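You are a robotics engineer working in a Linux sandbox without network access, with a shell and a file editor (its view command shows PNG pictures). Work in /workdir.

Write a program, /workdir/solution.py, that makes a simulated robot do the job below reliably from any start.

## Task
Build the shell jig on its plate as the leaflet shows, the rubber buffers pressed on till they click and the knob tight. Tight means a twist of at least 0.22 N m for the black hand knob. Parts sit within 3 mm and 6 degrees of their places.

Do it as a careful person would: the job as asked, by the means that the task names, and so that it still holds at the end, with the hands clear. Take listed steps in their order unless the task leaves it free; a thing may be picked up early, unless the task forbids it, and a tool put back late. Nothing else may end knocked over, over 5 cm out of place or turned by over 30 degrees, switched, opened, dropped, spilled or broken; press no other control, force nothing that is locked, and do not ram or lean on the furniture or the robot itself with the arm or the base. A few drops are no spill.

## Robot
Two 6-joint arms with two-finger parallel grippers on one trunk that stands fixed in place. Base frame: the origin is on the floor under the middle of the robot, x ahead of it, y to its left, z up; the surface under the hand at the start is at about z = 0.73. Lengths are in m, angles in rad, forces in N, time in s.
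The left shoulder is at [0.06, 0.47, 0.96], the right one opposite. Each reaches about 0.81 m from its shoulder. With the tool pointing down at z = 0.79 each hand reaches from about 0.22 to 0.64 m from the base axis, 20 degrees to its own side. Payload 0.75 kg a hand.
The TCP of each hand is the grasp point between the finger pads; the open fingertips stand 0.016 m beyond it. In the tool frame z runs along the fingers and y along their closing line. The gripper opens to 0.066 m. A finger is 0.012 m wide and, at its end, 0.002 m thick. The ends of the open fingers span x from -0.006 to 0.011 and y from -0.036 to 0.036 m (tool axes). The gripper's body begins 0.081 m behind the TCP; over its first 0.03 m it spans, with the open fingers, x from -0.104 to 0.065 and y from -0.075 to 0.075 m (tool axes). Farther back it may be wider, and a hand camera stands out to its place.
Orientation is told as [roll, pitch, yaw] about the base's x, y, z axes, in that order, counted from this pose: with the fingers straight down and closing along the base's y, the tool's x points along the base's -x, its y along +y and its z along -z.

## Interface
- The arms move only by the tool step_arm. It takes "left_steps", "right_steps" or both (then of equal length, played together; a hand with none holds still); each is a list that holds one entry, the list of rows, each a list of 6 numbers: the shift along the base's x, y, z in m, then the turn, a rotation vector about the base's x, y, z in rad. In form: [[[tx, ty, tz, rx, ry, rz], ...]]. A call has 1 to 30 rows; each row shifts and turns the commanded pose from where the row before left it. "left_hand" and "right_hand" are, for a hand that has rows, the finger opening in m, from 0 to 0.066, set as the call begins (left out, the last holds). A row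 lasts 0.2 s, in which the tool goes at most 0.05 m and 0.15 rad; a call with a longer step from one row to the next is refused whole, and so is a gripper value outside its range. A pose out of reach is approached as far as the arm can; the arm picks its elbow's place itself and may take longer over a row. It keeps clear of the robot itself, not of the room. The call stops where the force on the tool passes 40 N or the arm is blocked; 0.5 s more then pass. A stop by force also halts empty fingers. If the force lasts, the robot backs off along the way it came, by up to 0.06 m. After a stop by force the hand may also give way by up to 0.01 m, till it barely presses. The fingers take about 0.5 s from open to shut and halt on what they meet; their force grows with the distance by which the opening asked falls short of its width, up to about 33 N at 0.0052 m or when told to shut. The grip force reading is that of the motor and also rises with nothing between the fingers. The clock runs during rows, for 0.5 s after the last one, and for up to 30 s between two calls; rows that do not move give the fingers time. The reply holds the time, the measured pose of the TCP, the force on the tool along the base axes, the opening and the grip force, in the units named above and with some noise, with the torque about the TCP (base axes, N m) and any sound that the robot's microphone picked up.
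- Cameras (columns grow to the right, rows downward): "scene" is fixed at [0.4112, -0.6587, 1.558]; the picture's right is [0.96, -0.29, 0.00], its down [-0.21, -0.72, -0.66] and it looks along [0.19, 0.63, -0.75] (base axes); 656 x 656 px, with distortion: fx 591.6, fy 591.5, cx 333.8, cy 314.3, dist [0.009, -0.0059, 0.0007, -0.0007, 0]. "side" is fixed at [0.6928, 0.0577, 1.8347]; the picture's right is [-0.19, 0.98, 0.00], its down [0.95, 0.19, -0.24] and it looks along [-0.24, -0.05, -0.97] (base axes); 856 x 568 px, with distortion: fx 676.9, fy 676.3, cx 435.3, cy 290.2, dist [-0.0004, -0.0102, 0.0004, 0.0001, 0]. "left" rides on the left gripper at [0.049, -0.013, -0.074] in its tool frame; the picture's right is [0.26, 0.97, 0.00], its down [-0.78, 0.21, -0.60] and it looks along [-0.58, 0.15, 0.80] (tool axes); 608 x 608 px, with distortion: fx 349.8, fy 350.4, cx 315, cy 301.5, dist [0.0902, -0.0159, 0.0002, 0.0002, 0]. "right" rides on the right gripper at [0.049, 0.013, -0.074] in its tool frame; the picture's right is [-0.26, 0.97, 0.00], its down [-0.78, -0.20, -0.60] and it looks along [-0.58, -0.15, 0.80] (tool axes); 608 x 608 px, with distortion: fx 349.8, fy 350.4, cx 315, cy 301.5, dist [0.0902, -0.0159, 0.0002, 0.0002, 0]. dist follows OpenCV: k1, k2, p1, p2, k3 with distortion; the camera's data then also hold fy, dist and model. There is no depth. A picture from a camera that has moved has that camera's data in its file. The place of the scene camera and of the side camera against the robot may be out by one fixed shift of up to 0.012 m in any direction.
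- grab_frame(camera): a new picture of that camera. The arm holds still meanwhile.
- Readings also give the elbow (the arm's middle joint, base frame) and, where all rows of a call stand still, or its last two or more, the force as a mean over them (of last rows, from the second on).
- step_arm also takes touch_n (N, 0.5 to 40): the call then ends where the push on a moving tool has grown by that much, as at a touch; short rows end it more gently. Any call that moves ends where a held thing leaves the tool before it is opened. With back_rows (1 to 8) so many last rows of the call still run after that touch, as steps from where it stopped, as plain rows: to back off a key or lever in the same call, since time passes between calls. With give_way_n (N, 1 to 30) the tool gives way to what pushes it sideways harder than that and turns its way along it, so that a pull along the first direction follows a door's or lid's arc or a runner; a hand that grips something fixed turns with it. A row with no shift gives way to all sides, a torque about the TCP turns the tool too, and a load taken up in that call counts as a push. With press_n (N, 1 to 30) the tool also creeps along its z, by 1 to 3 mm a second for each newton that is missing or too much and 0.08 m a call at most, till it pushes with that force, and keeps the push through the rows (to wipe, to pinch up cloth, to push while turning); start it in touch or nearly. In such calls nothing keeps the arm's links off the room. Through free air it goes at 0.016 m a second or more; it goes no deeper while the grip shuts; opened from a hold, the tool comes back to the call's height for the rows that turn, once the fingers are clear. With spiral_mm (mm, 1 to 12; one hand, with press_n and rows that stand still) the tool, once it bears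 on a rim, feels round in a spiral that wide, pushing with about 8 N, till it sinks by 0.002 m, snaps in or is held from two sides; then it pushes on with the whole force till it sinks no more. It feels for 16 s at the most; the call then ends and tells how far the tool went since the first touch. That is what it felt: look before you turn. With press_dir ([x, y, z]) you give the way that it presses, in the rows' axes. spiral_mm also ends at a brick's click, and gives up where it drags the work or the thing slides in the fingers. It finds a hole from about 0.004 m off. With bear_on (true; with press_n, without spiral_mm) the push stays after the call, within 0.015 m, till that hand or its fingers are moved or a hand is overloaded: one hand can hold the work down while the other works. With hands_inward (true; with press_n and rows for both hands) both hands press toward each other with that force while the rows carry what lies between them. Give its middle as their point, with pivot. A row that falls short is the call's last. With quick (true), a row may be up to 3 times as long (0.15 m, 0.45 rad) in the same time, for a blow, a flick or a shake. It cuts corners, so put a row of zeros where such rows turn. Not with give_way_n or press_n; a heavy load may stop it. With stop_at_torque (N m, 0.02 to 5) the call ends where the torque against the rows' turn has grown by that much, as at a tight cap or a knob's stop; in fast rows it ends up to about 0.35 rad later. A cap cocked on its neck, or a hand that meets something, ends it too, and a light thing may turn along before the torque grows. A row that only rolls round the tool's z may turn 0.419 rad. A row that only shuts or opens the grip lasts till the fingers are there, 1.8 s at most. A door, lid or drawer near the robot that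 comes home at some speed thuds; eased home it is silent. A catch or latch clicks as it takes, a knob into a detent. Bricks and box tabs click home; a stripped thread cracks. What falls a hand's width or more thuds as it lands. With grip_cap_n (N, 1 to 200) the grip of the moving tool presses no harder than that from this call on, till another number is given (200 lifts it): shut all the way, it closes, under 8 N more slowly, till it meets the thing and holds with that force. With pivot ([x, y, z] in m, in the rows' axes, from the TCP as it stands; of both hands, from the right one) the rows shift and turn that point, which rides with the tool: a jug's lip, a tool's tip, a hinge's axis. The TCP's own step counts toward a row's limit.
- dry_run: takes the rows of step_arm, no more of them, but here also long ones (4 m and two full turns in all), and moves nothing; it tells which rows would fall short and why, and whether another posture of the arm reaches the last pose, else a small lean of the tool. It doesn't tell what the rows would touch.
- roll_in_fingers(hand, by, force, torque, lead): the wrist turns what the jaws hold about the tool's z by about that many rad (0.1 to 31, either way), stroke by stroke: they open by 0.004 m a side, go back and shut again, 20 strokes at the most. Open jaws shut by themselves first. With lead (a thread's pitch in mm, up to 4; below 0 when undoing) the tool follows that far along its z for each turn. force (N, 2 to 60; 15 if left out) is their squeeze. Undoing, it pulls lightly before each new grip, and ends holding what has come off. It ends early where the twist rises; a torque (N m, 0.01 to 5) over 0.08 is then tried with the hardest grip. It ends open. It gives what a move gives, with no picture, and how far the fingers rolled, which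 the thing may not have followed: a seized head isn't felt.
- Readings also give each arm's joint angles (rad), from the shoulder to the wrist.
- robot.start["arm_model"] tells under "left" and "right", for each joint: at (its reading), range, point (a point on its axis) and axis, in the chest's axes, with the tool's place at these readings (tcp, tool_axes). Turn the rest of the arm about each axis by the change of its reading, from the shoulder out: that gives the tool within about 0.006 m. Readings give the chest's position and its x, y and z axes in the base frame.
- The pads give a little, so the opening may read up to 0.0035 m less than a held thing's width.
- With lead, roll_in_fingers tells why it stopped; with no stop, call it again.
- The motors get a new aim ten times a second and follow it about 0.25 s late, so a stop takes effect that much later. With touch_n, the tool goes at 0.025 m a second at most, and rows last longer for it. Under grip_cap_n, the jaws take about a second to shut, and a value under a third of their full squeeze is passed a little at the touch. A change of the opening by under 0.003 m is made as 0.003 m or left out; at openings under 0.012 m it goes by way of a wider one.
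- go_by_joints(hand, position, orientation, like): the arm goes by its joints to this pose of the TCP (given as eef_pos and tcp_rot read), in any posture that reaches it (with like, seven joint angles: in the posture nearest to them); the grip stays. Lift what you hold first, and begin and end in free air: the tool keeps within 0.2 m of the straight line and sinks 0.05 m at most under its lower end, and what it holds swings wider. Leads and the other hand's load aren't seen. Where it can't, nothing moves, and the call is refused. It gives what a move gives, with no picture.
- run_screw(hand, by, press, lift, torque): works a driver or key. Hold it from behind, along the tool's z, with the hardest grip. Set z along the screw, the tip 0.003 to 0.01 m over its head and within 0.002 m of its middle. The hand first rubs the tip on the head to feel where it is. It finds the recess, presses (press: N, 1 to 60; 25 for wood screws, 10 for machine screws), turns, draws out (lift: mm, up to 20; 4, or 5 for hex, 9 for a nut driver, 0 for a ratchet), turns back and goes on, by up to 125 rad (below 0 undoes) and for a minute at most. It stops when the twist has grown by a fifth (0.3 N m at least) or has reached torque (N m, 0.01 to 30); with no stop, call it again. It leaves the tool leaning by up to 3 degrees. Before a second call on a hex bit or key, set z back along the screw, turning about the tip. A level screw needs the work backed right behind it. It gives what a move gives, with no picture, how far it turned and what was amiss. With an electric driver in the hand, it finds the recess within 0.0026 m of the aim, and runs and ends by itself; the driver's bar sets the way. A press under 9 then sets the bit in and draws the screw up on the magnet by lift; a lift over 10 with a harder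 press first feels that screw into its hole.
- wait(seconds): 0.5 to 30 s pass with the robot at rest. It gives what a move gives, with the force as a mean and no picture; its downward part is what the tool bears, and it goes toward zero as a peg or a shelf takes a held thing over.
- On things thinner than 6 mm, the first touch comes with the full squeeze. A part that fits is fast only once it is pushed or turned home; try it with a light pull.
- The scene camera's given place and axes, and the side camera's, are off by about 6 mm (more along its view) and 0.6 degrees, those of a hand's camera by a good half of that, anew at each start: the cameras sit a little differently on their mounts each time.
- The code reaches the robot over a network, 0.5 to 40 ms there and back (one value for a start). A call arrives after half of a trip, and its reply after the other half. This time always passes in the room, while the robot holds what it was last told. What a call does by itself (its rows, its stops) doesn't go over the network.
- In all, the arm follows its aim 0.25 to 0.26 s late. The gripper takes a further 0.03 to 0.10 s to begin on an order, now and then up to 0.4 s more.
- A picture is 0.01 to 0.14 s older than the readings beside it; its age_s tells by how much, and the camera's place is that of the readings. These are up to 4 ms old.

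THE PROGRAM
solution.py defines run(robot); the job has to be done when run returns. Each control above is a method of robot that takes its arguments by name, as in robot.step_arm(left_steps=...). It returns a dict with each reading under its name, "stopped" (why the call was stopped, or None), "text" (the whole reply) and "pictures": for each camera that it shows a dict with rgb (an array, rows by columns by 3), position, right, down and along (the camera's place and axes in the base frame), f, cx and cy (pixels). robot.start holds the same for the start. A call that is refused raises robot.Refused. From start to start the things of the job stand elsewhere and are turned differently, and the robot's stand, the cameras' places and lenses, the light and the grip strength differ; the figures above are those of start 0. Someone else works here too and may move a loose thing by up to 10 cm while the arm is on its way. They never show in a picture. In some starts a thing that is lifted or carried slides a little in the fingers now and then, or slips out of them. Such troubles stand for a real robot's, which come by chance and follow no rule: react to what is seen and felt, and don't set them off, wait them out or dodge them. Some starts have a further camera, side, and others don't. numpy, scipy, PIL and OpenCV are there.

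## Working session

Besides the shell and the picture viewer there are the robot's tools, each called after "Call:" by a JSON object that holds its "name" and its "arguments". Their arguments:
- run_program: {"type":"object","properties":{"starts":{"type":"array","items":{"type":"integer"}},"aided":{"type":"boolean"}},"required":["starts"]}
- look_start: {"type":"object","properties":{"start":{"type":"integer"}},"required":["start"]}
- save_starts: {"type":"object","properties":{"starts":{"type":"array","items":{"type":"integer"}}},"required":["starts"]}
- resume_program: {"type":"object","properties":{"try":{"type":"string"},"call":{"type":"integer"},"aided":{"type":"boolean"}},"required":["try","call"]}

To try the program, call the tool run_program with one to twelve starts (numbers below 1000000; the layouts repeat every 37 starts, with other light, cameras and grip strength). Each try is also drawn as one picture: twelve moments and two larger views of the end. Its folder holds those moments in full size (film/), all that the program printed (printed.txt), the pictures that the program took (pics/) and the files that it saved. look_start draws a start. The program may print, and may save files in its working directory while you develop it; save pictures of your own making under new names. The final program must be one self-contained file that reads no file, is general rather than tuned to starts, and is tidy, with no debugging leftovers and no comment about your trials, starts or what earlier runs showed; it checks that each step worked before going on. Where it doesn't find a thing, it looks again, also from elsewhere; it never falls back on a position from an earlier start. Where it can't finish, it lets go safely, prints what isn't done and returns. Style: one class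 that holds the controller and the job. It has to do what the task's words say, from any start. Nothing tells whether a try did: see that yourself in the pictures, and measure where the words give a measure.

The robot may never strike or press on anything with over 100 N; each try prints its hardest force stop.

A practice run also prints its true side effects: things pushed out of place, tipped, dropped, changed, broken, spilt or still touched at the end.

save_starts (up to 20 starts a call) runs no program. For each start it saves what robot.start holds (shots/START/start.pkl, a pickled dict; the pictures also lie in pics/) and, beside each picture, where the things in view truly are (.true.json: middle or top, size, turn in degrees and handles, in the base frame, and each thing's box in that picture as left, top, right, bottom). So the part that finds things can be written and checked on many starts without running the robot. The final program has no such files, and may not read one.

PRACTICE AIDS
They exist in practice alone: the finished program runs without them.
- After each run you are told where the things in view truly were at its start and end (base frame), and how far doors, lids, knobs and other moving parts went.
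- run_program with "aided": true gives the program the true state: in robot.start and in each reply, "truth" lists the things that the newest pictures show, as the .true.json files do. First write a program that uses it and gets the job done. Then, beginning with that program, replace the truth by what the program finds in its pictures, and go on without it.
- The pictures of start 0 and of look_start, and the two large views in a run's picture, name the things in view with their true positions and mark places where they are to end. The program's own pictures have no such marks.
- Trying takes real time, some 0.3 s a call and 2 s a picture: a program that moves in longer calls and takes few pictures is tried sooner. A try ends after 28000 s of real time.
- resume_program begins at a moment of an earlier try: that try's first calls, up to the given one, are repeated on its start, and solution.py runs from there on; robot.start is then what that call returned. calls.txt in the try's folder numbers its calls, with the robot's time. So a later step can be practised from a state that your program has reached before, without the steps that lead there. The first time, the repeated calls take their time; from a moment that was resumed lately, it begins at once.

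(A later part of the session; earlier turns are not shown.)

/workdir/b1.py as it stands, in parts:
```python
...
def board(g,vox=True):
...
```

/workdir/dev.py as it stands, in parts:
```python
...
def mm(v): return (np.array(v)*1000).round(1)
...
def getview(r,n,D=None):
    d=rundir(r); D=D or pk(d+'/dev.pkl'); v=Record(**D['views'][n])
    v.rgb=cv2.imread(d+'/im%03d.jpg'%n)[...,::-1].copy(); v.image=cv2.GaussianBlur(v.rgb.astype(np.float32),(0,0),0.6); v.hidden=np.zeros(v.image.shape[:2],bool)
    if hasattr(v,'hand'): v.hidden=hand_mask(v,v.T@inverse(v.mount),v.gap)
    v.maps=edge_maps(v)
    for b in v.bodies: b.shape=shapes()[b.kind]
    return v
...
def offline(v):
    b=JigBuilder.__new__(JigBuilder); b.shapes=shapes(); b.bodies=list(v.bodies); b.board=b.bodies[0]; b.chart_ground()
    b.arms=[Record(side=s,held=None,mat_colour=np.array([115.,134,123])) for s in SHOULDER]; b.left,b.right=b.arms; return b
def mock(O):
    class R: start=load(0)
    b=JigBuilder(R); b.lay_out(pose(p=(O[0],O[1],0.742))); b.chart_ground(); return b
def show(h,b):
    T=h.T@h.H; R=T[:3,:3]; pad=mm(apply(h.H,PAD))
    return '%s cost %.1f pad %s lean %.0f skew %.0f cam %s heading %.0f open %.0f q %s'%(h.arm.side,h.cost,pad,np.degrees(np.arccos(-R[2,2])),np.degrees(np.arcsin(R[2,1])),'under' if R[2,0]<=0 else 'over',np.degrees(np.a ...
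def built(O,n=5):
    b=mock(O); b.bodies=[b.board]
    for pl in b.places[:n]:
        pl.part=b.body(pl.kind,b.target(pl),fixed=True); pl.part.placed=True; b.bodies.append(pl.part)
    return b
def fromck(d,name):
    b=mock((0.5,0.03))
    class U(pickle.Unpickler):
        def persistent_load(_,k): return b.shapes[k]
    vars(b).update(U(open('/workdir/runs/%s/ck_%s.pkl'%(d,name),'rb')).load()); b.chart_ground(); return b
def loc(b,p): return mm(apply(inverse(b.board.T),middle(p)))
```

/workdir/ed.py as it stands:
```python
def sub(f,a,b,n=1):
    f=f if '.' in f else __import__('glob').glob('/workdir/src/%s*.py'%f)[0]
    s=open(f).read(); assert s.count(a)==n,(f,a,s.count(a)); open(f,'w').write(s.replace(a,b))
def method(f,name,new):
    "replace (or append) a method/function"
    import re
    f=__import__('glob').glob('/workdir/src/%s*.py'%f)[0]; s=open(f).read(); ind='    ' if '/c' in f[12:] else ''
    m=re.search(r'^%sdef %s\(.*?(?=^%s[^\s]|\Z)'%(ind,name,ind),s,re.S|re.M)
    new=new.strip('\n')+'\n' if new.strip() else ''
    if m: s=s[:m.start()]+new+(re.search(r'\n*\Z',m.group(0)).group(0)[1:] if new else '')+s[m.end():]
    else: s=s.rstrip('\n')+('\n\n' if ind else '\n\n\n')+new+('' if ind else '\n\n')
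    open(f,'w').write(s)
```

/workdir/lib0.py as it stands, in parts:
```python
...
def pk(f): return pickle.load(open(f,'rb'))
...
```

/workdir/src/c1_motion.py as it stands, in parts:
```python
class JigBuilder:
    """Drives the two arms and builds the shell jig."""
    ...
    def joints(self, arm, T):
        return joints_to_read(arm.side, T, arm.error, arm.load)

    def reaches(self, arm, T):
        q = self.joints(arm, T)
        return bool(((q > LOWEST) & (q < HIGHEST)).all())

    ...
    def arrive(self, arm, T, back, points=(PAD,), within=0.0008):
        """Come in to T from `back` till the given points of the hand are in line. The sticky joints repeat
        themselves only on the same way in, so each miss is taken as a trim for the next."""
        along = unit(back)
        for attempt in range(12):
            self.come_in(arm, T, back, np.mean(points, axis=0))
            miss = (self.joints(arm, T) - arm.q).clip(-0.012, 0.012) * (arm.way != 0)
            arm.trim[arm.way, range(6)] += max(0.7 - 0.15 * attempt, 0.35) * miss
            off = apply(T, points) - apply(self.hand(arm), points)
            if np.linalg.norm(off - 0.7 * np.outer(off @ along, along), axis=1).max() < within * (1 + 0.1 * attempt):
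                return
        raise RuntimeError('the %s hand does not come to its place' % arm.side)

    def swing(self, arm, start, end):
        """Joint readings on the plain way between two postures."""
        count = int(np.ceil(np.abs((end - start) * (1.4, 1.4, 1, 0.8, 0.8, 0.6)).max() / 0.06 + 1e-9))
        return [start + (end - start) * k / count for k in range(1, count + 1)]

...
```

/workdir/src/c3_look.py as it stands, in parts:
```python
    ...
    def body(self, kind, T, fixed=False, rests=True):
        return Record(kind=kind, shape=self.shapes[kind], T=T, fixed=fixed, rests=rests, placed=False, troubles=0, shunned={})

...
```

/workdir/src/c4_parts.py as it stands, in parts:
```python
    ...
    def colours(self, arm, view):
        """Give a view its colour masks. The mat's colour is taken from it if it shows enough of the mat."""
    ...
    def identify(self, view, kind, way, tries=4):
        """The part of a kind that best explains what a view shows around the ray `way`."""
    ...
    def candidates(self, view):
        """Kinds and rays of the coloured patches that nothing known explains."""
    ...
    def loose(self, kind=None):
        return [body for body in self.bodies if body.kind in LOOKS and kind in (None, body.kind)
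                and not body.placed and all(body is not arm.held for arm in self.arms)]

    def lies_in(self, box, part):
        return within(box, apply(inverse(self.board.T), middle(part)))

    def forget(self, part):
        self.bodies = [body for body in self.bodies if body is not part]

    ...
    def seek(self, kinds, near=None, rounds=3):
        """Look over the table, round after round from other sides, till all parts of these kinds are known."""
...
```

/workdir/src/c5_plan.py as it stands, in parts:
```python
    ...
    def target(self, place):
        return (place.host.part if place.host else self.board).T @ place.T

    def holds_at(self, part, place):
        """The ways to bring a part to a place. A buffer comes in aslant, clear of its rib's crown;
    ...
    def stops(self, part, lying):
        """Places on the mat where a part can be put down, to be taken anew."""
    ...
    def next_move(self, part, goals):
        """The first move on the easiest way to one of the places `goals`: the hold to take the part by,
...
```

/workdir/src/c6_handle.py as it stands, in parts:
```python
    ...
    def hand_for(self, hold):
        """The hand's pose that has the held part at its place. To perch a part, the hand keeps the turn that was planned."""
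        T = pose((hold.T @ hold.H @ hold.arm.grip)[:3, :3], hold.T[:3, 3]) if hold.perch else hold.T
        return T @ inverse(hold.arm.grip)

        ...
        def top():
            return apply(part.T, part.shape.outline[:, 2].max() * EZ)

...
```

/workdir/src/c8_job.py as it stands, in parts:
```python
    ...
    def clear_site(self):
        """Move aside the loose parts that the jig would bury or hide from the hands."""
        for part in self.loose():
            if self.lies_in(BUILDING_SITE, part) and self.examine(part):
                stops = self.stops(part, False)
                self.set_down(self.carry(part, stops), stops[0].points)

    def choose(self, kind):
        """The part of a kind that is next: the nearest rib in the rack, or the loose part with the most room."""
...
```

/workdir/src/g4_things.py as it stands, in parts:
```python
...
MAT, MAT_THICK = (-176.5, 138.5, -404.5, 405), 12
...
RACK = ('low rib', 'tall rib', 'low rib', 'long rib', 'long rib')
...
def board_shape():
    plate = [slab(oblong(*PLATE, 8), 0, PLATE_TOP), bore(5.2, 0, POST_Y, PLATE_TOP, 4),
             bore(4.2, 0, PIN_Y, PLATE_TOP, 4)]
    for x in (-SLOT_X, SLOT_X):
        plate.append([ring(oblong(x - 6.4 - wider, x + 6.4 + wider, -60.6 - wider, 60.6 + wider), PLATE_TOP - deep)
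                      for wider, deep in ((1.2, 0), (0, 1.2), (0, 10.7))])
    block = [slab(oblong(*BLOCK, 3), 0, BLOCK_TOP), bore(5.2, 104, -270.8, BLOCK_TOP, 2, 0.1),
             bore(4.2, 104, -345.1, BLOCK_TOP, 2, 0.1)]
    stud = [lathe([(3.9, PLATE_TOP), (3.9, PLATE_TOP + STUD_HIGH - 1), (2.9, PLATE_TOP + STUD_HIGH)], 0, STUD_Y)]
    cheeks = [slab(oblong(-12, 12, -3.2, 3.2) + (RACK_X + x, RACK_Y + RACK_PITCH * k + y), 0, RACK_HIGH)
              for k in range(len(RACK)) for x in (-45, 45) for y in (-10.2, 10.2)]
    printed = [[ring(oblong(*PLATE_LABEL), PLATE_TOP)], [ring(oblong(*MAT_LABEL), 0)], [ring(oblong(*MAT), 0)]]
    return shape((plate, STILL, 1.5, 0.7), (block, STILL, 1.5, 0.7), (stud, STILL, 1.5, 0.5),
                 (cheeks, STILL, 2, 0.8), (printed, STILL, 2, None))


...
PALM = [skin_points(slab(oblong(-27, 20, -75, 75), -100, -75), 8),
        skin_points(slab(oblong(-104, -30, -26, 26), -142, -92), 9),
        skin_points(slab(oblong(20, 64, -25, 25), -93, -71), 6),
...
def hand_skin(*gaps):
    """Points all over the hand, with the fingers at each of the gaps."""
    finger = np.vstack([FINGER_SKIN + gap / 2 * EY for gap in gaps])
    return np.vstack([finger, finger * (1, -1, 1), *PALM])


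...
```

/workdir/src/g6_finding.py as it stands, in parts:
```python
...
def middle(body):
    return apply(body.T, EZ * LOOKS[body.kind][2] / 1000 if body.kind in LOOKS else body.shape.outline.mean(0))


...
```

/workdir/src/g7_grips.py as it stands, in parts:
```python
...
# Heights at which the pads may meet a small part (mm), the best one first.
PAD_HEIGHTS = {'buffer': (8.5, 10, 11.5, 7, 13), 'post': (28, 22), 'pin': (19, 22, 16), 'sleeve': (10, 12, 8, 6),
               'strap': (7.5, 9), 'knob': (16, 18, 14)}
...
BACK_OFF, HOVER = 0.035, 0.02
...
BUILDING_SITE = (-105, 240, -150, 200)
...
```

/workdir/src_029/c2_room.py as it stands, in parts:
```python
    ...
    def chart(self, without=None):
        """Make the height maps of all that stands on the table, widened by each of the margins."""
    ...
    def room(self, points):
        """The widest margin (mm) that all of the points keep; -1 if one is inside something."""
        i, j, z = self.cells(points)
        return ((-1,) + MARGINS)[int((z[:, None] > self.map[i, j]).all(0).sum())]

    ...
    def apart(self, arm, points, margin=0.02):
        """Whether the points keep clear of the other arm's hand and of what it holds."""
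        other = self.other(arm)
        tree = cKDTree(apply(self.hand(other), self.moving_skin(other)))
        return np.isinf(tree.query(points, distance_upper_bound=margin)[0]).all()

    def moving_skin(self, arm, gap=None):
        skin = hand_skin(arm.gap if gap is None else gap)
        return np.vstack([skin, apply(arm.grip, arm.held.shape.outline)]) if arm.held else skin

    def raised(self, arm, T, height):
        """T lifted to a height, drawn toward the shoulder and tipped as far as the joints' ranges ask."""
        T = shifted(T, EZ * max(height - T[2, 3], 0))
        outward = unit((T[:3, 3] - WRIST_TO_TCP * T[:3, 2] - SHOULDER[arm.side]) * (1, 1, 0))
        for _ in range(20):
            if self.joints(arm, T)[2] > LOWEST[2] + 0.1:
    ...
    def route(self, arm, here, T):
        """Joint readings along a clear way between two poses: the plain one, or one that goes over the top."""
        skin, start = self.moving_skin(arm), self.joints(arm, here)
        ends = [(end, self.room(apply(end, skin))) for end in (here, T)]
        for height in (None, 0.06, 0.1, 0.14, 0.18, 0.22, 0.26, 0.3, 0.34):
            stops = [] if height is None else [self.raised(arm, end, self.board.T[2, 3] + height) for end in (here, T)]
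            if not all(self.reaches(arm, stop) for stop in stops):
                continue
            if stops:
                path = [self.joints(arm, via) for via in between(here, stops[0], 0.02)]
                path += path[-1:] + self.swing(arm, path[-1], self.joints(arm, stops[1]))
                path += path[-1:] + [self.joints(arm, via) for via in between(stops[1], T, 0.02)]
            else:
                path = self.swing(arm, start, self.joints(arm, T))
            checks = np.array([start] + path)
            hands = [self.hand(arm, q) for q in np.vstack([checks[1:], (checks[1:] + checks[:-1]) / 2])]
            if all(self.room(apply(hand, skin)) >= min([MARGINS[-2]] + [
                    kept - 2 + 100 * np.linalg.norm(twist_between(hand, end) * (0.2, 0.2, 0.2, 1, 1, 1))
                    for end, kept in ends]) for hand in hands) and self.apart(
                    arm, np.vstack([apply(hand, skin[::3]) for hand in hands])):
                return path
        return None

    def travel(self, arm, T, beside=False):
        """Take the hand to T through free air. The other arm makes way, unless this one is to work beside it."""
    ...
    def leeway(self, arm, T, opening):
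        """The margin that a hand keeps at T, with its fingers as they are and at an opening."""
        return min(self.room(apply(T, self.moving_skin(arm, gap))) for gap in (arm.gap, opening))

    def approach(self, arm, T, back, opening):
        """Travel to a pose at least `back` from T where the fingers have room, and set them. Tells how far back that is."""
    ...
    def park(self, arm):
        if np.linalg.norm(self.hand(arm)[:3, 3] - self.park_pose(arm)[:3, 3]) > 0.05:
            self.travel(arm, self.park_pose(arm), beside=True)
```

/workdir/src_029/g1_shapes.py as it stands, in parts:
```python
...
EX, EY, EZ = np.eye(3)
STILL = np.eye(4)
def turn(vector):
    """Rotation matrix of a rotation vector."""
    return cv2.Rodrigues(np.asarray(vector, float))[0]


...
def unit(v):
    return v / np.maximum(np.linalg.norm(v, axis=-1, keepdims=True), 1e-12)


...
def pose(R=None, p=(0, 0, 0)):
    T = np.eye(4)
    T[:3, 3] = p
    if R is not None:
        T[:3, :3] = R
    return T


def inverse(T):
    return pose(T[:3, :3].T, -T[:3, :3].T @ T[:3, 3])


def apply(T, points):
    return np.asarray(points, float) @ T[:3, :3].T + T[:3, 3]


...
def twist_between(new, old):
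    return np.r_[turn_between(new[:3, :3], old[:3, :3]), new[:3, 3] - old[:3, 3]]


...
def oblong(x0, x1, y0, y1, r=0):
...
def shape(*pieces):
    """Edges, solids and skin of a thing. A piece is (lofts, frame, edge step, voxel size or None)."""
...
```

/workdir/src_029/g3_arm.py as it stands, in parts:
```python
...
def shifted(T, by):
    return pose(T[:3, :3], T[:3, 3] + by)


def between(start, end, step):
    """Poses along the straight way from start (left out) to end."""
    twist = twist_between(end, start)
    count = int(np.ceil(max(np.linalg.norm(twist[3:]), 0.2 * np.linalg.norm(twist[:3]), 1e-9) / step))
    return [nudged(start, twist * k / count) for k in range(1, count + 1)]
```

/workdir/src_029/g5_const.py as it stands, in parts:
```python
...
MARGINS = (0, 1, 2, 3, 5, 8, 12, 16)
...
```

```bash
cd /workdir && cp -r src src_030 && cat > p8.py <<'E'
from ed import *
sub('g4',"oblong(-104, -30, -26, 26), -142, -92)","oblong(-111, -30, -31, 31), -148, -90)")
sub('c1','''            if np.linalg.norm(off - 0.7 * np.outer(off @ along, along), axis=1).max() < within * (1 + 0.1 * attempt):
                return
''','''            off = np.linalg.norm(off - 0.7 * np.outer(off @ along, along), axis=1).max()
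            if off < within * (1 + 0.1 * attempt):
                return
            if attempt and off > 0.007:
                break
''')
method('c2','moving_skin','''
    def moving_skin(self, arm, gap=None):
        """Points all over a hand and what it holds, with room for that to slide down."""
        skin = hand_skin(arm.gap if gap is None else gap)
        if not arm.held:
            return skin
        load = apply(arm.grip, arm.held.shape.outline)
        return np.vstack([skin, load, load - self.hand(arm)[2, :3] * (0.025 if arm.held.kind in RACK else 0.003)])
''')
sub('c2','''            if all(self.room(apply(hand, skin)) >= min([MARGINS[-2]] + [
                    kept - 2 + 100 * np.linalg.norm(twist_between(hand, end) * (0.2, 0.2, 0.2, 1, 1, 1))
                    for end, kept in ends]) for hand in hands) and self.apart(
                    arm, np.vstack([apply(hand, skin[::3]) for hand in hands])):
                return path
''','''            growth = np.array([20, 20, 20, 100, 100, 20 if stops else 100])
            margins = (min(MARGINS[-2], *(kept - 2 + np.linalg.norm(growth * twist_between(hand, end))
                                          for end, kept in ends)) for hand in hands)
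            if (all(self.room(apply(hand, skin)) >= margin for hand, margin in zip(hands, margins))
                    and self.apart(arm, np.vstack([apply(hand, skin[::3]) for hand in hands]))):
                return path
''')
sub('c2','''        """Joint readings along a clear way between two poses: the plain one, or one that goes over the top."""''','''        """Joint readings along a clear way between two poses: the plain one, or one that goes over the top.
        The margin that it keeps grows with the distance from its ends."""''')
sub('g4','''    return shape((plate, STILL, 1.5, 0.7), (block, STILL, 1.5, 0.7), (stud, STILL, 1.5, 0.5),
                 (cheeks, STILL, 2, 0.8), (printed, STILL, 2, None))
''','''    board = shape((plate, STILL, 1.5, 0.7), (block, STILL, 1.5, 0.7), (stud, STILL, 1.5, 0.5),
                  (cheeks, STILL, 2, 0.8), (printed, STILL, 2, None))
    low, high = np.reshape((*MAT, -MAT_THICK, 0), (3, 2)).T / 1000
    board.solids.append((STILL, Record(grid=np.ones((1, 1, 1), bool), low=low + 0.0006, high=high - 0.0006, size=1)))
    return board
''')
sub('c8','''        for part in self.loose():
            if self.lies_in(BUILDING_SITE''','''        for kind in list(self.lost):
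            self.seek([kind], self.lost.pop(kind), 1)
        for part in self.loose():
            if self.lies_in(BUILDING_SITE''')
E
python3 p8.py; cat > t.py <<'E'
from dev import *
D=pk('runs/030_start209/dev.pkl'); r='runs/030_start209'
for n in range(len(D['views'])):
    v0=D['views'][n]
    if 'hand' not in v0: continue
    bd=v0['bodies'][0].T; spot=apply(bd,(0.151,-0.025,-0.0035)); s=spot-v0['T'][:3,3]
    if np.linalg.norm(s)<0.35 and unit(s)@v0['T'][:3,2]>0.8 and n<25 or n in (20,21,22,23,24):
        v=getview(r,n,D); b=offline(v); b.colours(b.left,v)
        b.bodies=[x for x in b.bodies if np.linalg.norm(middle(x)-spot)>0.02]
        cs=[(k,w) for k,w in b.candidates(v) if k=='buffer' and np.linalg.norm(np.cross(w,s))<0.02]
        for tries in (4,60):
            p=b.identify(v,'buffer',cs[0][1] if cs and tries==4 else unit(s),tries)
            print(n,len(cs),tries,'far %.2f'%np.linalg.norm(s),loc(b,p),'tilt %.0f'%np.degrees(np.arccos(p.T[2,2])),p.rests,'score %.2f shown %.2f fill %.2f contrast %.2f merit %.2f'%(p.score,p.shown,p.fill,p.contrast,p.merit))
E
python3 t.py
```

```text
Traceback (most recent call last):
  File "/workdir/t.py", line 13, in <module>
    print(n,len(cs),tries,'far %.2f'%np.linalg.norm(s),loc(b,p),'tilt %.0f'%np.degrees(np.arccos(p.T[2,2])),p.rests,'score %.2f shown %.2f fill %.2f contrast %.2f merit %.2f'%(p.score,p.shown,p.fill,p.contrast,p.merit))
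                                                       ~~~^^^^^
  File "/workdir/dev.py", line 62, in loc
    def loc(b,p): return mm(apply(inverse(b.board.T),middle(p)))
                                                     ~~~~~~^^^
  File "<string>", line 669, in middle
AttributeError: 'NoneType' object has no attribute 'T'
```

```bash
cd /workdir && sed -i 's/^            print(n,len(cs)/            p and print(n,len(cs)/' t.py && python3 t.py
```

```text
14 1 4 far 0.27 [150.9 -25.2  -3.5] tilt 0 True score 0.68 shown 0.94 fill 0.77 contrast 0.74 merit 1.64
14 1 60 far 0.27 [151.  -25.2  -3.5] tilt 0 True score 0.65 shown 0.94 fill 0.77 contrast 0.74 merit 1.62
20 1 4 far 0.16 [150.6 -26.3  -3.6] tilt 0 True score 0.69 shown 0.90 fill 0.75 contrast 0.75 merit 1.73
20 1 60 far 0.16 [150.6 -26.4  -3.6] tilt 0 True score 0.67 shown 0.90 fill 0.75 contrast 0.74 merit 1.73
21 1 4 far 0.16 [150.7 -26.7  -3.5] tilt 0 True score 0.67 shown 0.85 fill 0.69 contrast 0.69 merit 1.70
21 1 60 far 0.16 [150.7 -26.7  -3.6] tilt 0 True score 0.67 shown 0.85 fill 0.69 contrast 0.69 merit 1.70
22 1 4 far 0.15 [150.7 -26.4  -3.6] tilt 0 True score 0.68 shown 0.92 fill 0.77 contrast 0.77 merit 1.75
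22 1 60 far 0.15 [150.7 -26.4  -3.6] tilt 0 True score 0.65 shown 0.92 fill 0.77 contrast 0.76 merit 1.71
23 1 4 far 0.16 [150.7 -26.3  -3.5] tilt 0 True score 0.69 shown 0.86 fill 0.69 contrast 0.69 merit 1.72
23 1 60 far 0.16 [150.8 -26.3  -3.6] tilt 0 True score 0.66 shown 0.86 fill 0.69 contrast 0.68 merit 1.70
24 0 4 far 0.13 [150.9 -26.1  -3.6] tilt 0 True score 0.69 shown 0.68 fill 0.51 contrast 0.51 merit 1.71
24 0 60 far 0.13 [150.9 -26.1  -3.6] tilt 0 True score 0.69 shown 0.68 fill 0.51 contrast 0.51 merit 1.71
```

```bash
cd /workdir && cat > t.py <<'E'
from dev import *
b=mock((0.42,0.03))
for xy in ((150.7,-26),(149.5,-26),(152,-26),(151,40),(151,-120),(165,-60),(190,-60),(151,140)):
  for R,z in ((np.eye(3),-12),(turn(EX*np.pi),5)):
    p=b.body('buffer',b.board.T@pose(R,np.array([*xy,z])/1000)); b.bodies.append(p)
    try:
        st=b.stops(p,False); take,pl,hold=b.next_move(p,[(g,b.holds_at(p,g)) for g in st]); print(xy,z,show(take,b))
    except RuntimeError as e: print(xy,z,e)
    b.forget(p)
# routes
for r,ck,k in (('030_start209','p1',2),('030_start187','p3',4)):
    b=fromck(r,ck); pl=b.places[k]; part=b.choose(pl.kind)
    take,place,hold=b.next_move(part,[(pl,b.holds_at(part,pl))]); print(show(take,b))
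    b.drive=lambda arm,path,**k: print('   path',len(path)); b.set_fingers=lambda *a:None
    T=take.T@take.H
    print(b.approach(take.arm,T,-BACK_OFF*T[:3,2],take.opening))
b=fromck('030_start216','p4'); b.drive=lambda arm,path,**k: print('   path',len(path)); b.park(b.left)
E
python3 t.py
```

```text
(150.7, -26) -12 left cost 12.5 pad [ 1.2  0.  14.9] lean 38 skew 0 cam under heading -20 open 32 q [-0.82  1.15  0.81  0.49  0.63 -0.79]
(150.7, -26) 5 there is no way to get at the buffer
(149.5, -26) -12 left cost 13.4 pad [ 1.2  0.  14.9] lean 38 skew 0 cam under heading -20 open 27 q [-0.83  1.15  0.82  0.5   0.63 -0.8 ]
(149.5, -26) 5 there is no way to get at the buffer
(152, -26) -12 left cost 10.9 pad [ 1.2  0.  14.8] lean 34 skew 0 cam under heading -30 open 24 q [-0.78  1.16  0.76  0.24  0.66 -0.4 ]
(152, -26) 5 there is no way to get at the buffer
(151, 40) -12 left cost 5.5 pad [ 0.   0.  11.5] lean 27 skew 0 cam under heading -0 open 32 q [-0.76  1.13  0.8   0.41  0.91 -0.97]
(151, 40) 5 there is no way to get at the buffer
(151, -120) -12 right cost 5.0 pad [ 0.  0. 10.] lean 21 skew 0 cam under heading -0 open 32 q [ 0.72  1.12  0.78 -0.29  0.98  0.85]
(151, -120) 5 there is no way to get at the buffer
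(165, -60) -12 right cost 5.2 pad [ 0.  0. 10.] lean 30 skew 0 cam under heading 40 open 32 q [ 0.7   1.16  0.75  0.    0.71 -0.  ]
(165, -60) 5 right cost 12.4 pad [0. 0. 7.] lean 48 skew -0 cam under heading 70 open 27 q [ 0.56  1.13  0.97  1.02  0.57 -1.42]
(190, -60) -12 right cost 5.2 pad [ 0.  0. 10.] lean 42 skew 0 cam under heading 55 open 32 q [ 0.61  1.16  0.84  0.51  0.49 -0.73]
(190, -60) 5 right cost 6.1 pad [0.  0.  8.5] lean 48 skew -0 cam under heading 60 open 32 q [ 0.57  1.16  0.91  0.89  0.45 -1.17]
(151, 140) -12 left cost 3.2 pad [ 0.  0. 10.] lean 15 skew 0 cam under heading -0 open 32 q [-0.58  0.97  1.07  0.18  0.89 -0.68]
(151, 140) 5 there is no way to get at the buffer
left cost 3.7 pad [42.  0. 52.] lean 30 skew 0 cam over heading 0 open 24 q [-0.33  0.84  1.21 -0.22  1.58 -0.33]
   path 22
[0.01749992 0.00005188 0.03031089]
left cost 5.0 pad [42.  0. 44.] lean 20 skew 0 cam over heading -0 open 24 q [-0.17  0.98  0.92 -0.01  1.55 -0.25]Traceback (most recent call last):
  File "/workdir/t.py", line 16, in <module>
    print(b.approach(take.arm,T,-BACK_OFF*T[:3,2],take.opening))
          ~~~~~~~~~~^^^^^^^^^^^^^^^^^^^^^^^^^^^^^^^^^^^^^^^^^^^
  File "<string>", line 1081, in approach
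  File "<string>", line 1070, in travel
RuntimeError: no clear way for the left arm
```

```bash
cd /workdir && cat > t.py <<'E'
from dev import *
b=fromck('030_start187','p3'); pl=b.places[4]; part=b.choose(pl.kind)
take,place,hold=b.next_move(part,[(pl,b.holds_at(part,pl))]); arm=take.arm
T=take.T@take.H; b.chart(); skin=b.moving_skin(arm)
for d in (0,0.035,0.045,0.055,0.065,0.08): 
    X=shifted(T,-d*T[:3,2]); print(d,b.reaches(arm,X),b.leeway(arm,X,take.opening),b.joints(arm,X).round(2))
X=shifted(T,-0.035*T[:3,2]); here=b.hand(arm)
for E in (here,X):
  print('kept',b.room(apply(E,skin)),mm(E[:3,3]))
  for h in (0.1,0.14,0.18,0.22,0.26):
    S=b.raised(arm,E,0.742+h); print(h,b.reaches(arm,S),mm(twist_between(S,E)),[b.room(apply(v,skin)) for v in between(E,S,0.01)])
E
python3 t.py
```

```text
0 True 5 [-0.17  0.98  0.92 -0.01  1.55 -0.25]
0.035 True 5 [-0.17  1.    0.77 -0.01  1.68 -0.25]
0.045 True 5 [-0.17  1.01  0.72 -0.01  1.72 -0.26]
0.055 True 8 [-0.17  1.02  0.66 -0.01  1.76 -0.26]
0.065 True 12 [-0.17  1.05  0.58 -0.01  1.82 -0.26]
0.08 True 16 [-0.17  1.1   0.43 -0.01  1.91 -0.27]
kept 5 [442.2  21.1 821.2]
0.1 True [-0.   0.  -0.  -0.  -0.  20.8] [5, 5, 5]
0.14 True [-0.   0.  -0.  -0.  -0.  60.8] [5, 5, 8, 12, 16, 16, 16]
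0.18 True [ -0.    0.   -0.   -0.   -0.  100.8] [5, 5, 8, 12, 16, 16, 16, 16, 16, 16, 16]
0.22 True [ -0.   -0.   -0.   -0.   -0.  140.8] [5, 5, 8, 12, 16, 16, 16, 16, 16, 16, 16, 16, 16, 16, 16]
0.26 True [ -0.   -0.   -0.   -0.   -0.  180.8] [5, 5, 8, 12, 16, 16, 16, 16, 16, 16, 16, 16, 16, 16, 16, 16, 16, 16, 16]
kept 5 [575.1 385.9 829.2]
0.1 True [-0.  -0.   0.   0.  -0.  12.8] [5, 5]
0.14 True [-0.  -0.   0.   0.  -0.  52.8] [5, 5, 5, 8, 12, 16]
0.18 True [-0.  -0.   0.   0.  -0.  92.8] [5, 5, 5, 8, 16, 16, 16, 16, 16, 16]
0.22 True [ -6.  -34.3   2.2  -3.5   0.2 130.5] [5, 5, 5, 8, 16, 16, 16, 16, 16, 16, 16, 16, 16, 16]
0.26 True [-11.1 -62.2   4.1 -17.9   1.9 168.8] [5, 5, 5, 8, 16, 16, 16, 16, 16, 16, 16, 16, 16, 16, 16, 16, 16]
```

```bash
cd /workdir && cat >> t.py <<'E'
X=shifted(T,-0.055*T[:3,2])
print('kept',b.room(apply(X,skin)))
for h in (0.1,0.14,0.18,0.22,0.26,0.3):
    S=b.raised(arm,X,0.742+h); print(h,b.reaches(arm,S),b.joints(arm,S).round(2),mm(twist_between(S,X)),[b.room(apply(v,skin)) for v in between(X,S,0.01)])
    S0=b.raised(arm,here,0.742+h); print('    swing',[b.room(apply(b.hand(arm,q),skin)) for q in b.swing(arm,b.joints(arm,S0),b.joints(arm,S))],b.apart(arm,apply(S0,skin)),b.apart(arm,apply(here,skin)),b.hand(b.right)[:3,3])
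E
python3 t.py | tail -13
```

```text
kept 8
0.1 True [-0.17  1.02  0.66 -0.01  1.76 -0.26] [-0. -0.  0.  0. -0. -0.] [8]
    swing [-1, -1, -1, -1, -1, -1, -1, -1, -1, -1, -1, -1, 5, 16, 16, 16, 16, 16, 16, 8, 3, 5, 8] True True [ 0.30771351 -0.44753113  1.04030068]
0.14 True [-0.17  1.01  0.57 -0.01  1.86 -0.26] [-0. -0.  0.  0. -0. 34.] [12, 12, 16, 16]
    swing [12, -1, -1, -1, -1, -1, -1, 5, 0, 1, 0, 8, 16, 16, 16, 16, 16, 16, 16, 16, 16, 16, 16] True True [ 0.30771351 -0.44753113  1.04030068]
0.18 True [-0.17  0.93  0.59 -0.01  1.92 -0.27] [-0.  -0.   0.  -9.9  1.4 74. ] [8, 12, 16, 16, 16, 16, 16, 16]
    swing [16, 16, 16, 16, 16, 16, 16, 16, 16, 16, 16, 16, 16, 16, 16, 16, 16, 16, 16, 16, 16, 16, 16] True True [ 0.30771351 -0.44753113  1.04030068]
0.22 True [-0.17  0.88  0.56 -0.02  2.   -0.27] [ -1.   -5.9   0.4 -18.7   2.6 113.6] [8, 12, 16, 16, 16, 16, 16, 16, 16, 16, 16, 16]
    swing [16, 16, 16, 16, 16, 16, 16, 16, 16, 16, 16, 16, 16, 16, 16, 16, 16, 16, 16, 16, 16, 16, 16] True True [ 0.30771351 -0.44753113  1.04030068]
0.26 True [-0.17  0.85  0.47 -0.02  2.   -0.28] [ -21.7 -119.6    8.    -6.9   -0.3  147.1] [8, 12, 16, 16, 16, 16, 16, 16, 16, 16, 16, 16, 16, 16, 16]
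    swing [16, 16, 16, 16, 16, 16, 16, 16, 16, 16, 16, 16, 16, 16, 16, 16, 16, 16, 16, 16, 16, 16, 16] True True [ 0.30771351 -0.44753113  1.04030068]
0.3 True [-0.17  0.76  0.51 -0.03  2.   -0.29] [ -32.4 -173.5   11.9  -16.2    0.2  185. ] [8, 12, 16, 16, 16, 16, 16, 16, 16, 16, 16, 16, 16, 16, 16, 16, 16, 16, 16]
    swing [16, 16, 16, 16, 16, 16, 16, 16, 16, 16, 16, 16, 16, 16, 16, 16, 16, 16, 16, 16, 16, 16, 16] True True [ 0.30771351 -0.44753113  1.04030068]
```

```bash
cd /workdir && cat > t2.py <<'E'
from dev import *
b=fromck('030_start187','p3'); pl=b.places[4]; part=b.choose(pl.kind)
take,place,hold=b.next_move(part,[(pl,b.holds_at(part,pl))]); arm=take.arm
T=take.T@take.H
ro=b.room
def route(arm,here,T):
    print('route',mm(here[:3,3]),mm(T[:3,3]),b.joints(arm,T).round(2))
    b.room=lambda p:(lambda r:(print(r,end=' '),r)[1])(ro(p))
    r=JigBuilder.route(b,arm,here,T); b.room=ro; print('->',r is not None); return r
b.route=route
b.drive=lambda arm,path,**k: print('   path',len(path)); b.set_fingers=lambda *a:None
print(b.approach(take.arm,T,-BACK_OFF*T[:3,2],take.opening))
E
python3 t2.py 2>&1 | head -20
```

```text
route [442.2  21.1 821.2] [582.  385.9 848. ] [-0.17  1.02  0.66 -0.01  1.76 -0.26]
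5 8 -1 5 5 -1 5 5 5 -1 5 8 16 16 16 12 -1 5 8 16 16 16 16 16 16 16 16 16 16 16 16 16 16 16 16 16 16 16 16 16 16 16 16 16 16 16 16 16 16 16 12 8 3 5 12 16 16 16 16 16 16 16 16 16 16 16 16 16 16 16 16 16 16 16 16 16 16 16 16 16 16 16 16 16 16 16 16 16 16 16 12 8 3 5 12 16 16 16 16 16 16 16 16 16 16 16 16 16 16 16 16 16 16 16 16 16 16 16 16 16 16 16 16 16 16 16 16 16 16 16 16 16 16 16 12 8 3 5 12 16 16 16 16 16 16 16 16 16 16 16 16 16 16 16 16 16 16 16 16 16 16 16 16 16 16 16 16 16 16 16 16 16 16 16 16 16 16 16 16 16 16 16 12 8 3 5 12 16 16 16 16 16 16 16 16 16 16 16 16 16 16 16 16 16 16 16 16 16 16 16 16 16 16 16 16 16 16 16 16 16 16 16 16 16 16 16 16 16 16 16 16 16 16 16 12 8 3 -> False
route [442.2  21.1 821.2] [ 474.7  403.2 1060. ] [-0.2  -0.09  1.73  0.06  1.05 -0.14]
5 16 -1 5 5 -1 5 5 5 3 5 8 16 16 16 16 8 5 8 16 16 16 16 16 16 16 16 16 16 16 16 16 16 16 16 16 16 16 16 16 16 16 16 16 16 16 16 16 3 5 12 16 16 16 16 16 16 16 16 16 16 16 16 16 16 16 16 16 16 16 16 16 16 16 16 16 16 16 16 16 16 16 3 5 12 16 16 16 16 16 16 16 16 16 16 16 16 16 16 16 16 16 16 16 16 16 16 16 16 16 16 16 16 16 16 16 16 16 3 5 12 16 16 16 16 16 16 16 16 16 16 16 16 16 16 16 16 16 16 16 16 16 16 16 16 16 16 16 16 16 16 16 16 16 16 16 3 5 12 16 16 16 16 16 16 16 16 16 16 16 16 16 16 16 16 16 16 16 16 16 16 16 16 16 16 16 16 16 16 16 16 16 16 16 16 16 16 3 -> False
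route [ 474.7  403.2 1060. ] [582.  385.9 848. ] [-0.17  1.02  0.66 -0.01  1.76 -0.26]
16 8 16 16 16 16 16 16 16 16 16 16 16 16 16 16 16 16 16 16 16 16 16 16 16 16 12 8 16 16 16 16 16 16 16 16 16 16 16 16 16 16 16 16 16 16 16 16 16 16 16 16 12 12 -> True
Traceback (most recent call last):
  File "/workdir/t2.py", line 12, in <module>
    print(b.approach(take.arm,T,-BACK_OFF*T[:3,2],take.opening))
          ~~~~~~~~~~^^^^^^^^^^^^^^^^^^^^^^^^^^^^^^^^^^^^^^^^^^^
  File "<string>", line 1081, in approach
  File "<string>", line 1070, in travel
RuntimeError: no clear way for the left arm
```

```bash
cd /workdir && python3 - <<'E'
from ed import *
sub('c2','kept - 2 + np.linalg.norm(growth','0.6 * kept - 1.2 + np.linalg.norm(growth')
sub('g7',"'buffer': (8.5, 10, 11.5, 7, 13)","'buffer': (8.5, 10, 11.5, 7, 13, 4.5)")
E
cat > t.py <<'E'
from dev import *
for r,ck,k in (('030_start209','p1',2),('030_start187','p3',4),('030_start212','p2',3)):
    b=fromck(r,ck); pl=b.places[k]; part=b.choose(pl.kind)
    take,place,hold=b.next_move(part,[(pl,b.holds_at(part,pl))]); print(show(take,b)); arm=take.arm
    def drive(arm,path,**k): print('   path',len(path),'top',mm(max(b.hand(arm,q)[2,3] for q in path))); arm.q=path[-1]
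    b.drive=drive; b.set_fingers=lambda *a:None
    T=take.T@take.H
    print(b.approach(take.arm,T,-BACK_OFF*T[:3,2],take.opening))
    arm.q=b.joints(arm,shifted(T,0.03*EZ)); arm.held=part; arm.grip=inverse(take.H); arm.gap=0.0115
    b.travel(arm,shifted(b.hand_for(hold),(pl.entries[0]+HOVER)*EZ))
b=fromck('030_start216','p4'); b.drive=drive; b.park(b.left)
b=mock((0.42,0.03))
for xy in ((150.7,-26),(151,40),(151,140)):
  for R,z in ((turn(EX*np.pi),5),):
    p=b.body('buffer',b.board.T@pose(R,np.array([*xy,z])/1000)); b.bodies.append(p)
    try:
        st=b.stops(p,False); take,pl,hold=b.next_move(p,[(g,b.holds_at(p,g)) for g in st]); print(xy,z,show(take,b))
    except RuntimeError as e: print(xy,z,e)
    b.forget(p)
for O in ((0.52,0.03),(0.52,0.08),(0.52,0.13),(0.47,0.13),(0.42,0.03),(0.42,0.13)):
    b=built(O); print(O)
    for k in range(5,16):
        pl=b.places[k]; part=b.body(pl.kind,b.target(pl)); hs=b.holds_at(part,pl)
        h=min(hs.values(),key=lambda h:h.cost,default=None)
        print('  ',k,len(hs),h and show(h,b),h and h.perch)
        part.placed=True; pl.part=part; b.bodies.append(part)
E
python3 t.py
```

```text
left cost 3.7 pad [42.  0. 52.] lean 30 skew 0 cam over heading 0 open 24 q [-0.33  0.84  1.21 -0.22  1.58 -0.33]
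   path 22 top 922.0
[0.01749992 0.00005188 0.03031089]
   path 53 top 1060.0
left cost 5.0 pad [42.  0. 44.] lean 20 skew 0 cam over heading -0 open 24 q [-0.17  0.98  0.92 -0.01  1.55 -0.25]
   path 35 top 922.0
[ 0.01881087 -0.00009375  0.05168309]
   path 35 top 962.0
left cost 5.4 pad [42.  0. 36.] lean 20 skew -0 cam under heading 0 open 24 q [-0.33  0.41  2.06  0.28  0.36 -0.64]
   path 24 top 932.0
[-0.02223064 -0.00017244  0.06108002]
   path 25 top 1040.4
   path 33 top 1014.0
   path 26 top 1040.0
(150.7, -26) 5 there is no way to get at the buffer
(151, 40) 5 left cost 11.2 pad [0.  0.  4.5] lean 36 skew 0 cam over heading -180 open 32 q [-0.81  1.06  1.01  0.69  0.73  1.9 ]
(151, 140) 5 left cost 10.1 pad [0.  0.  4.5] lean 36 skew 0 cam over heading -180 open 32 q [-0.66  0.85  1.45  0.89  0.48  1.74]
(0.52, 0.03)
   5 18 right cost 10.3 pad [ 1.3 -0.7 14.6] lean 32 skew 20 cam under heading -9 open 32 q [ 0.71  0.91  0.9  -0.08  0.78  0.83] True
   6 40 left cost 8.8 pad [ 1.2  0.  14.8] lean 35 skew -8 cam under heading 5 open 32 q [-0.8   0.95  0.75  0.4   0.96 -1.  ] True
   7 23 left cost 6.5 pad [ 1.4  0.  14.6] lean 23 skew -6 cam under heading 12 open 32 q [-0.7   0.93  0.79  0.26  1.1  -0.97] True
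   8 270 right cost 2.3 pad [0.  0.  8.5] lean 24 skew 0 cam under heading 20 open 32 q [ 0.9   0.73  1.22 -0.29  0.85  0.7 ] False
   9 257 left cost 2.4 pad [0.  0.  8.5] lean 24 skew 0 cam under heading -20 open 32 q [-0.9   0.71  1.19  0.27  0.9  -0.69] False
   10 214 left cost 2.1 pad [0.  0.  8.5] lean 21 skew 0 cam under heading -20 open 32 q [-0.81  0.61  1.44  0.23  0.78 -0.6 ] False
   11 51 left cost 1.1 pad [ 0.  0. 28.] lean 18 skew 0 cam under heading -30 open 32 q [-0.57  0.7   1.5   0.02  0.63 -0.06] False
   12 164 right cost 1.9 pad [ 0.  0. 10.] lean 21 skew 0 cam under heading 40 open 30 q [ 0.63  0.77  1.4   0.04  0.61 -0.1 ] False
   13 96 right cost 1.3 pad [ 0.  0. 19.] lean 18 skew 0 cam under heading 50 open 26 q [ 0.56  0.76  1.42  0.15  0.68 -0.41] False
   14 117 right cost 2.1 pad [0. 0. 9.] lean 18 skew 0 cam under heading 90 open 38 q [ 0.54  0.85  1.16  0.32  0.99 -1.19] False
   15 66 right cost 4.2 pad [ 0.   1.1 16. ] lean 0 skew 0 cam under heading 120 open 54 q [ 0.64  0.97  0.82  0.    1.35 -1.45] False
(0.52, 0.08)
   5 12 right cost 14.2 pad [ 1.3 -0.7 14.7] lean 36 skew 24 cam under heading -17 open 32 q [ 0.79  1.04  0.66 -0.18  0.83  1.06] True
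   6 39 left cost 5.3 pad [ 1.3  0.  14.8] lean 32 skew 0 cam under heading -0 open 32 q [-0.76  0.88  0.87  0.45  1.02 -0.93] True
   7 30 left cost 5.1 pad [ 1.4  0.  14.5] lean 18 skew -2 cam under heading 6 open 32 q [-0.62  0.85  0.92  0.2   1.11 -0.78] True
   8 270 left cost 2.4 pad [0.  0.  8.5] lean 24 skew 0 cam under heading -20 open 32 q [-0.92  0.77  1.15  0.29  0.89 -0.71] False
   9 220 left cost 2.1 pad [0.  0.  8.5] lean 21 skew 0 cam under heading -20 open 32 q [-0.83  0.6   1.37  0.22  0.86 -0.6 ] False
   10 175 left cost 1.9 pad [0.  0.  8.5] lean 15 skew 0 cam under heading -15 open 32 q [-0.73  0.55  1.51  0.15  0.85 -0.55] False
   11 51 left cost 1.1 pad [ 0.  0. 28.] lean 18 skew 0 cam under heading -30 open 32 q [-0.48  0.63  1.63 -0.03  0.57  0.06] False
   12 148 right cost 2.1 pad [ 0.  0. 10.] lean 21 skew 0 cam under heading 40 open 30 q [ 0.71  0.87  1.2  -0.    0.71  0.01] False
   13 96 right cost 1.4 pad [ 0.  0. 19.] lean 18 skew 0 cam under heading 50 open 26 q [ 0.64  0.84  1.24  0.1   0.75 -0.29] False
   14 100 right cost 2.8 pad [0. 0. 9.] lean 18 skew 0 cam under heading 90 open 38 q [ 0.62  0.96  0.94  0.29  1.07 -1.07] False
   15 30 right cost 7.2 pad [ 0.   1.1 16. ] lean 12 skew -0 cam under heading 72 open 54 q [ 0.67  0.96  0.87  0.13  1.15 -0.63] False
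(0.52, 0.13)
   5 20 left cost 9.9 pad [ 1.4  0.  14.6] lean 24 skew 4 cam under heading -17 open 32 q [-0.74  1.02  0.63  0.27  1.16 -0.53] True
   6 34 left cost 3.2 pad [0.  0.  8.5] lean 18 skew 0 cam under heading -0 open 32 q [-0.64  0.88  0.83  0.2   1.18 -0.7 ] False
   7 30 left cost 3.3 pad [0.  0.  8.5] lean 6 skew 0 cam under heading 5 open 32 q [-0.51  0.91  0.82  0.06  1.32 -0.61] False
   8 237 left cost 2.1 pad [0.  0.  8.5] lean 21 skew 0 cam under heading -20 open 32 q [-0.84  0.66  1.34  0.23  0.83 -0.62] False
   9 186 left cost 1.9 pad [0.  0.  8.5] lean 21 skew 0 cam under heading -20 open 32 q [-0.75  0.49  1.56  0.21  0.76 -0.53] False
   10 156 left cost 1.8 pad [0.  0.  8.5] lean 6 skew 0 cam under heading -5 open 32 q [-0.62  0.55  1.5   0.06  1.01 -0.57] False
   11 51 left cost 1.2 pad [ 0.  0. 28.] lean 6 skew 0 cam under heading -60 open 32 q [-0.37  0.68  1.49 -0.08  0.89  0.73] False
   12 116 right cost 2.4 pad [ 0.  0. 10.] lean 30 skew 0 cam under heading 40 open 30 q [ 0.78  0.91  1.18 -0.08  0.54  0.14] False
   13 76 right cost 1.8 pad [ 0.  0. 22.] lean 27 skew 0 cam under heading 50 open 26 q [ 0.71  0.86  1.23  0.14  0.58 -0.26] False
   14 70 right cost 4.0 pad [-12.    0.    7.5] lean 36 skew 0 cam under heading 90 open 38 q [ 0.58  0.96  1.05  0.69  0.88 -1.37] False
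   15 18 right cost 9.5 pad [ 0.   1.1 16. ] lean 24 skew 0 cam under heading 84 open 54 q [ 0.67  1.    0.82  0.34  1.04 -0.93] False
(0.47, 0.13)
   5 45 left cost 5.3 pad [ 1.4  0.  14.5] lean 18 skew 2 cam under heading -11 open 32 q [-0.78  0.9   0.84  0.22  1.17 -0.66] True
   6 58 left cost 2.4 pad [0.  0.  8.5] lean 18 skew 0 cam under heading -0 open 32 q [-0.7   0.71  1.16  0.23  1.05 -0.79] False
   7 93 left cost 2.2 pad [0.  0.  8.5] lean 6 skew 0 cam under heading 5 open 32 q [-0.56  0.72  1.18  0.07  1.16 -0.67] False
   8 269 left cost 2.1 pad [0.  0.  8.5] lean 21 skew 0 cam under heading -20 open 32 q [-0.92  0.56  1.52  0.28  0.77 -0.75] False
   9 204 left cost 1.9 pad [0.  0.  8.5] lean 12 skew 0 cam under heading -15 open 32 q [-0.81  0.46  1.57  0.14  0.93 -0.62] False
   10 156 left cost 1.8 pad [0.  0.  8.5] lean 0 skew 0 cam under heading -0 open 32 q [-0.66  0.48  1.61  0.    1.05 -0.66] False
   11 51 left cost 1.3 pad [ 0.  0. 28.] lean 6 skew 0 cam under heading -60 open 32 q [-0.41  0.56  1.72 -0.09  0.77  0.7 ] False
   12 202 right cost 2.1 pad [ 0.  0. 10.] lean 21 skew 0 cam under heading 50 open 30 q [ 0.82  0.86  1.21  0.03  0.7  -0.08] False
   13 104 right cost 1.3 pad [ 0.  0. 19.] lean 18 skew 0 cam under heading 50 open 26 q [ 0.78  0.83  1.27  0.04  0.73 -0.12] False
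   14 100 right cost 2.4 pad [0. 0. 9.] lean 18 skew 0 cam under heading 90 open 38 q [ 0.74  0.93  1.01  0.27  1.01 -0.95] False
   15 32 right cost 7.0 pad [ 0.   1.1 16. ] lean 12 skew 0 cam under heading 84 open 54 q [ 0.78  0.95  0.87  0.14  1.16 -0.73] False
(0.42, 0.03)
   5 69 right cost 5.2 pad [ 1.4  0.  14.5] lean 18 skew 2 cam under heading -6 open 32 q [ 0.89  0.87  0.9  -0.26  1.18  1.06] True
   6 37 left cost 3.2 pad [0.  0.  8.5] lean 18 skew 0 cam under heading -0 open 32 q [-0.89  0.87  0.85  0.26  1.23 -0.96] False
   7 87 left cost 2.6 pad [0.  0.  8.5] lean 6 skew 0 cam under heading 5 open 32 q [-0.76  0.81  1.01  0.08  1.25 -0.87] False
   8 310 right cost 2.1 pad [0.  0.  8.5] lean 15 skew 0 cam under heading 15 open 32 q [ 1.03  0.62  1.39 -0.22  0.96  0.88] False
   9 312 left cost 2.1 pad [0.  0.  8.5] lean 21 skew 0 cam under heading -20 open 32 q [-1.06  0.54  1.47  0.31  0.87 -0.88] False
   10 265 left cost 1.9 pad [0.  0.  8.5] lean 6 skew 0 cam under heading -5 open 32 q [-0.92  0.54  1.51  0.09  1.02 -0.88] False
   11 51 left cost 1.1 pad [ 0.  0. 28.] lean 6 skew 0 cam under heading -60 open 32 q [-0.67  0.58  1.68 -0.06  0.78  0.42] False
   12 164 right cost 1.7 pad [ 0.  0. 10.] lean 6 skew -0 cam under heading 40 open 30 q [ 0.76  0.69  1.52 -0.01  0.83  0.07] False
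   13 96 right cost 1.1 pad [ 0.  0. 19.] lean 6 skew 0 cam under heading 70 open 26 q [ 0.7   0.64  1.61  0.07  0.8  -0.57] False
   14 117 right cost 1.5 pad [0. 0. 9.] lean 6 skew 0 cam under heading 90 open 38 q [ 0.72  0.66  1.5   0.1   0.92 -0.9 ] False
   15 66 right cost 2.9 pad [ 0.   1.1 16. ] lean 0 skew 0 cam under heading 156 open 54 q [ 0.76  0.66  1.41  0.    1.07 -1.96] False
(0.42, 0.13)
   5 35 left cost 2.9 pad [0.  0.  8.5] lean 6 skew 0 cam under heading -5 open 32 q [-0.79  0.88  0.88  0.07  1.3  -0.72] False
   6 126 left cost 2.2 pad [0.  0.  8.5] lean 15 skew 0 cam under heading -0 open 32 q [-0.75  0.6   1.34  0.21  1.02 -0.85] False
   7 128 left cost 1.9 pad [0.  0.  8.5] lean 0 skew 0 cam under heading -10 open 32 q [-0.59  0.64  1.33 -0.    1.17 -0.41] False
   8 285 left cost 2.0 pad [0.  0.  8.5] lean 15 skew 0 cam under heading -15 open 32 q [-0.99  0.53  1.56  0.23  0.88 -0.86] False
   9 220 left cost 1.8 pad [0.  0.  8.5] lean 0 skew 0 cam under heading -0 open 32 q [-0.84  0.46  1.55  0.    1.12 -0.84] False
   10 159 left cost 2.0 pad [0.  0.  8.5] lean 0 skew 0 cam under heading -0 open 32 q [-0.74  0.38  1.79  0.    0.98 -0.74] False
   11 51 left cost 1.4 pad [ 0.  0. 28.] lean 15 skew 0 cam over heading 30 open 32 q [-0.38  0.59  1.71 -0.24  1.03 -0.76] False
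   12 292 right cost 1.8 pad [ 0.  0. 10.] lean 21 skew 0 cam under heading 50 open 30 q [ 0.89  0.76  1.42 -0.01  0.6   0.02] False
   13 134 right cost 1.1 pad [ 0.  0. 19.] lean 18 skew 0 cam under heading 50 open 26 q [ 0.85  0.73  1.48  0.01  0.62 -0.03] False
   14 121 right cost 1.9 pad [0. 0. 9.] lean 18 skew 0 cam under heading 90 open 38 q [ 0.81  0.79  1.27  0.28  0.87 -0.93] False
   15 78 right cost 3.9 pad [ 0.   1.1 16. ] lean 0 skew 0 cam under heading 180 open 54 q [ 0.89  0.94  0.89 -0.    1.32 -2.25] False
```

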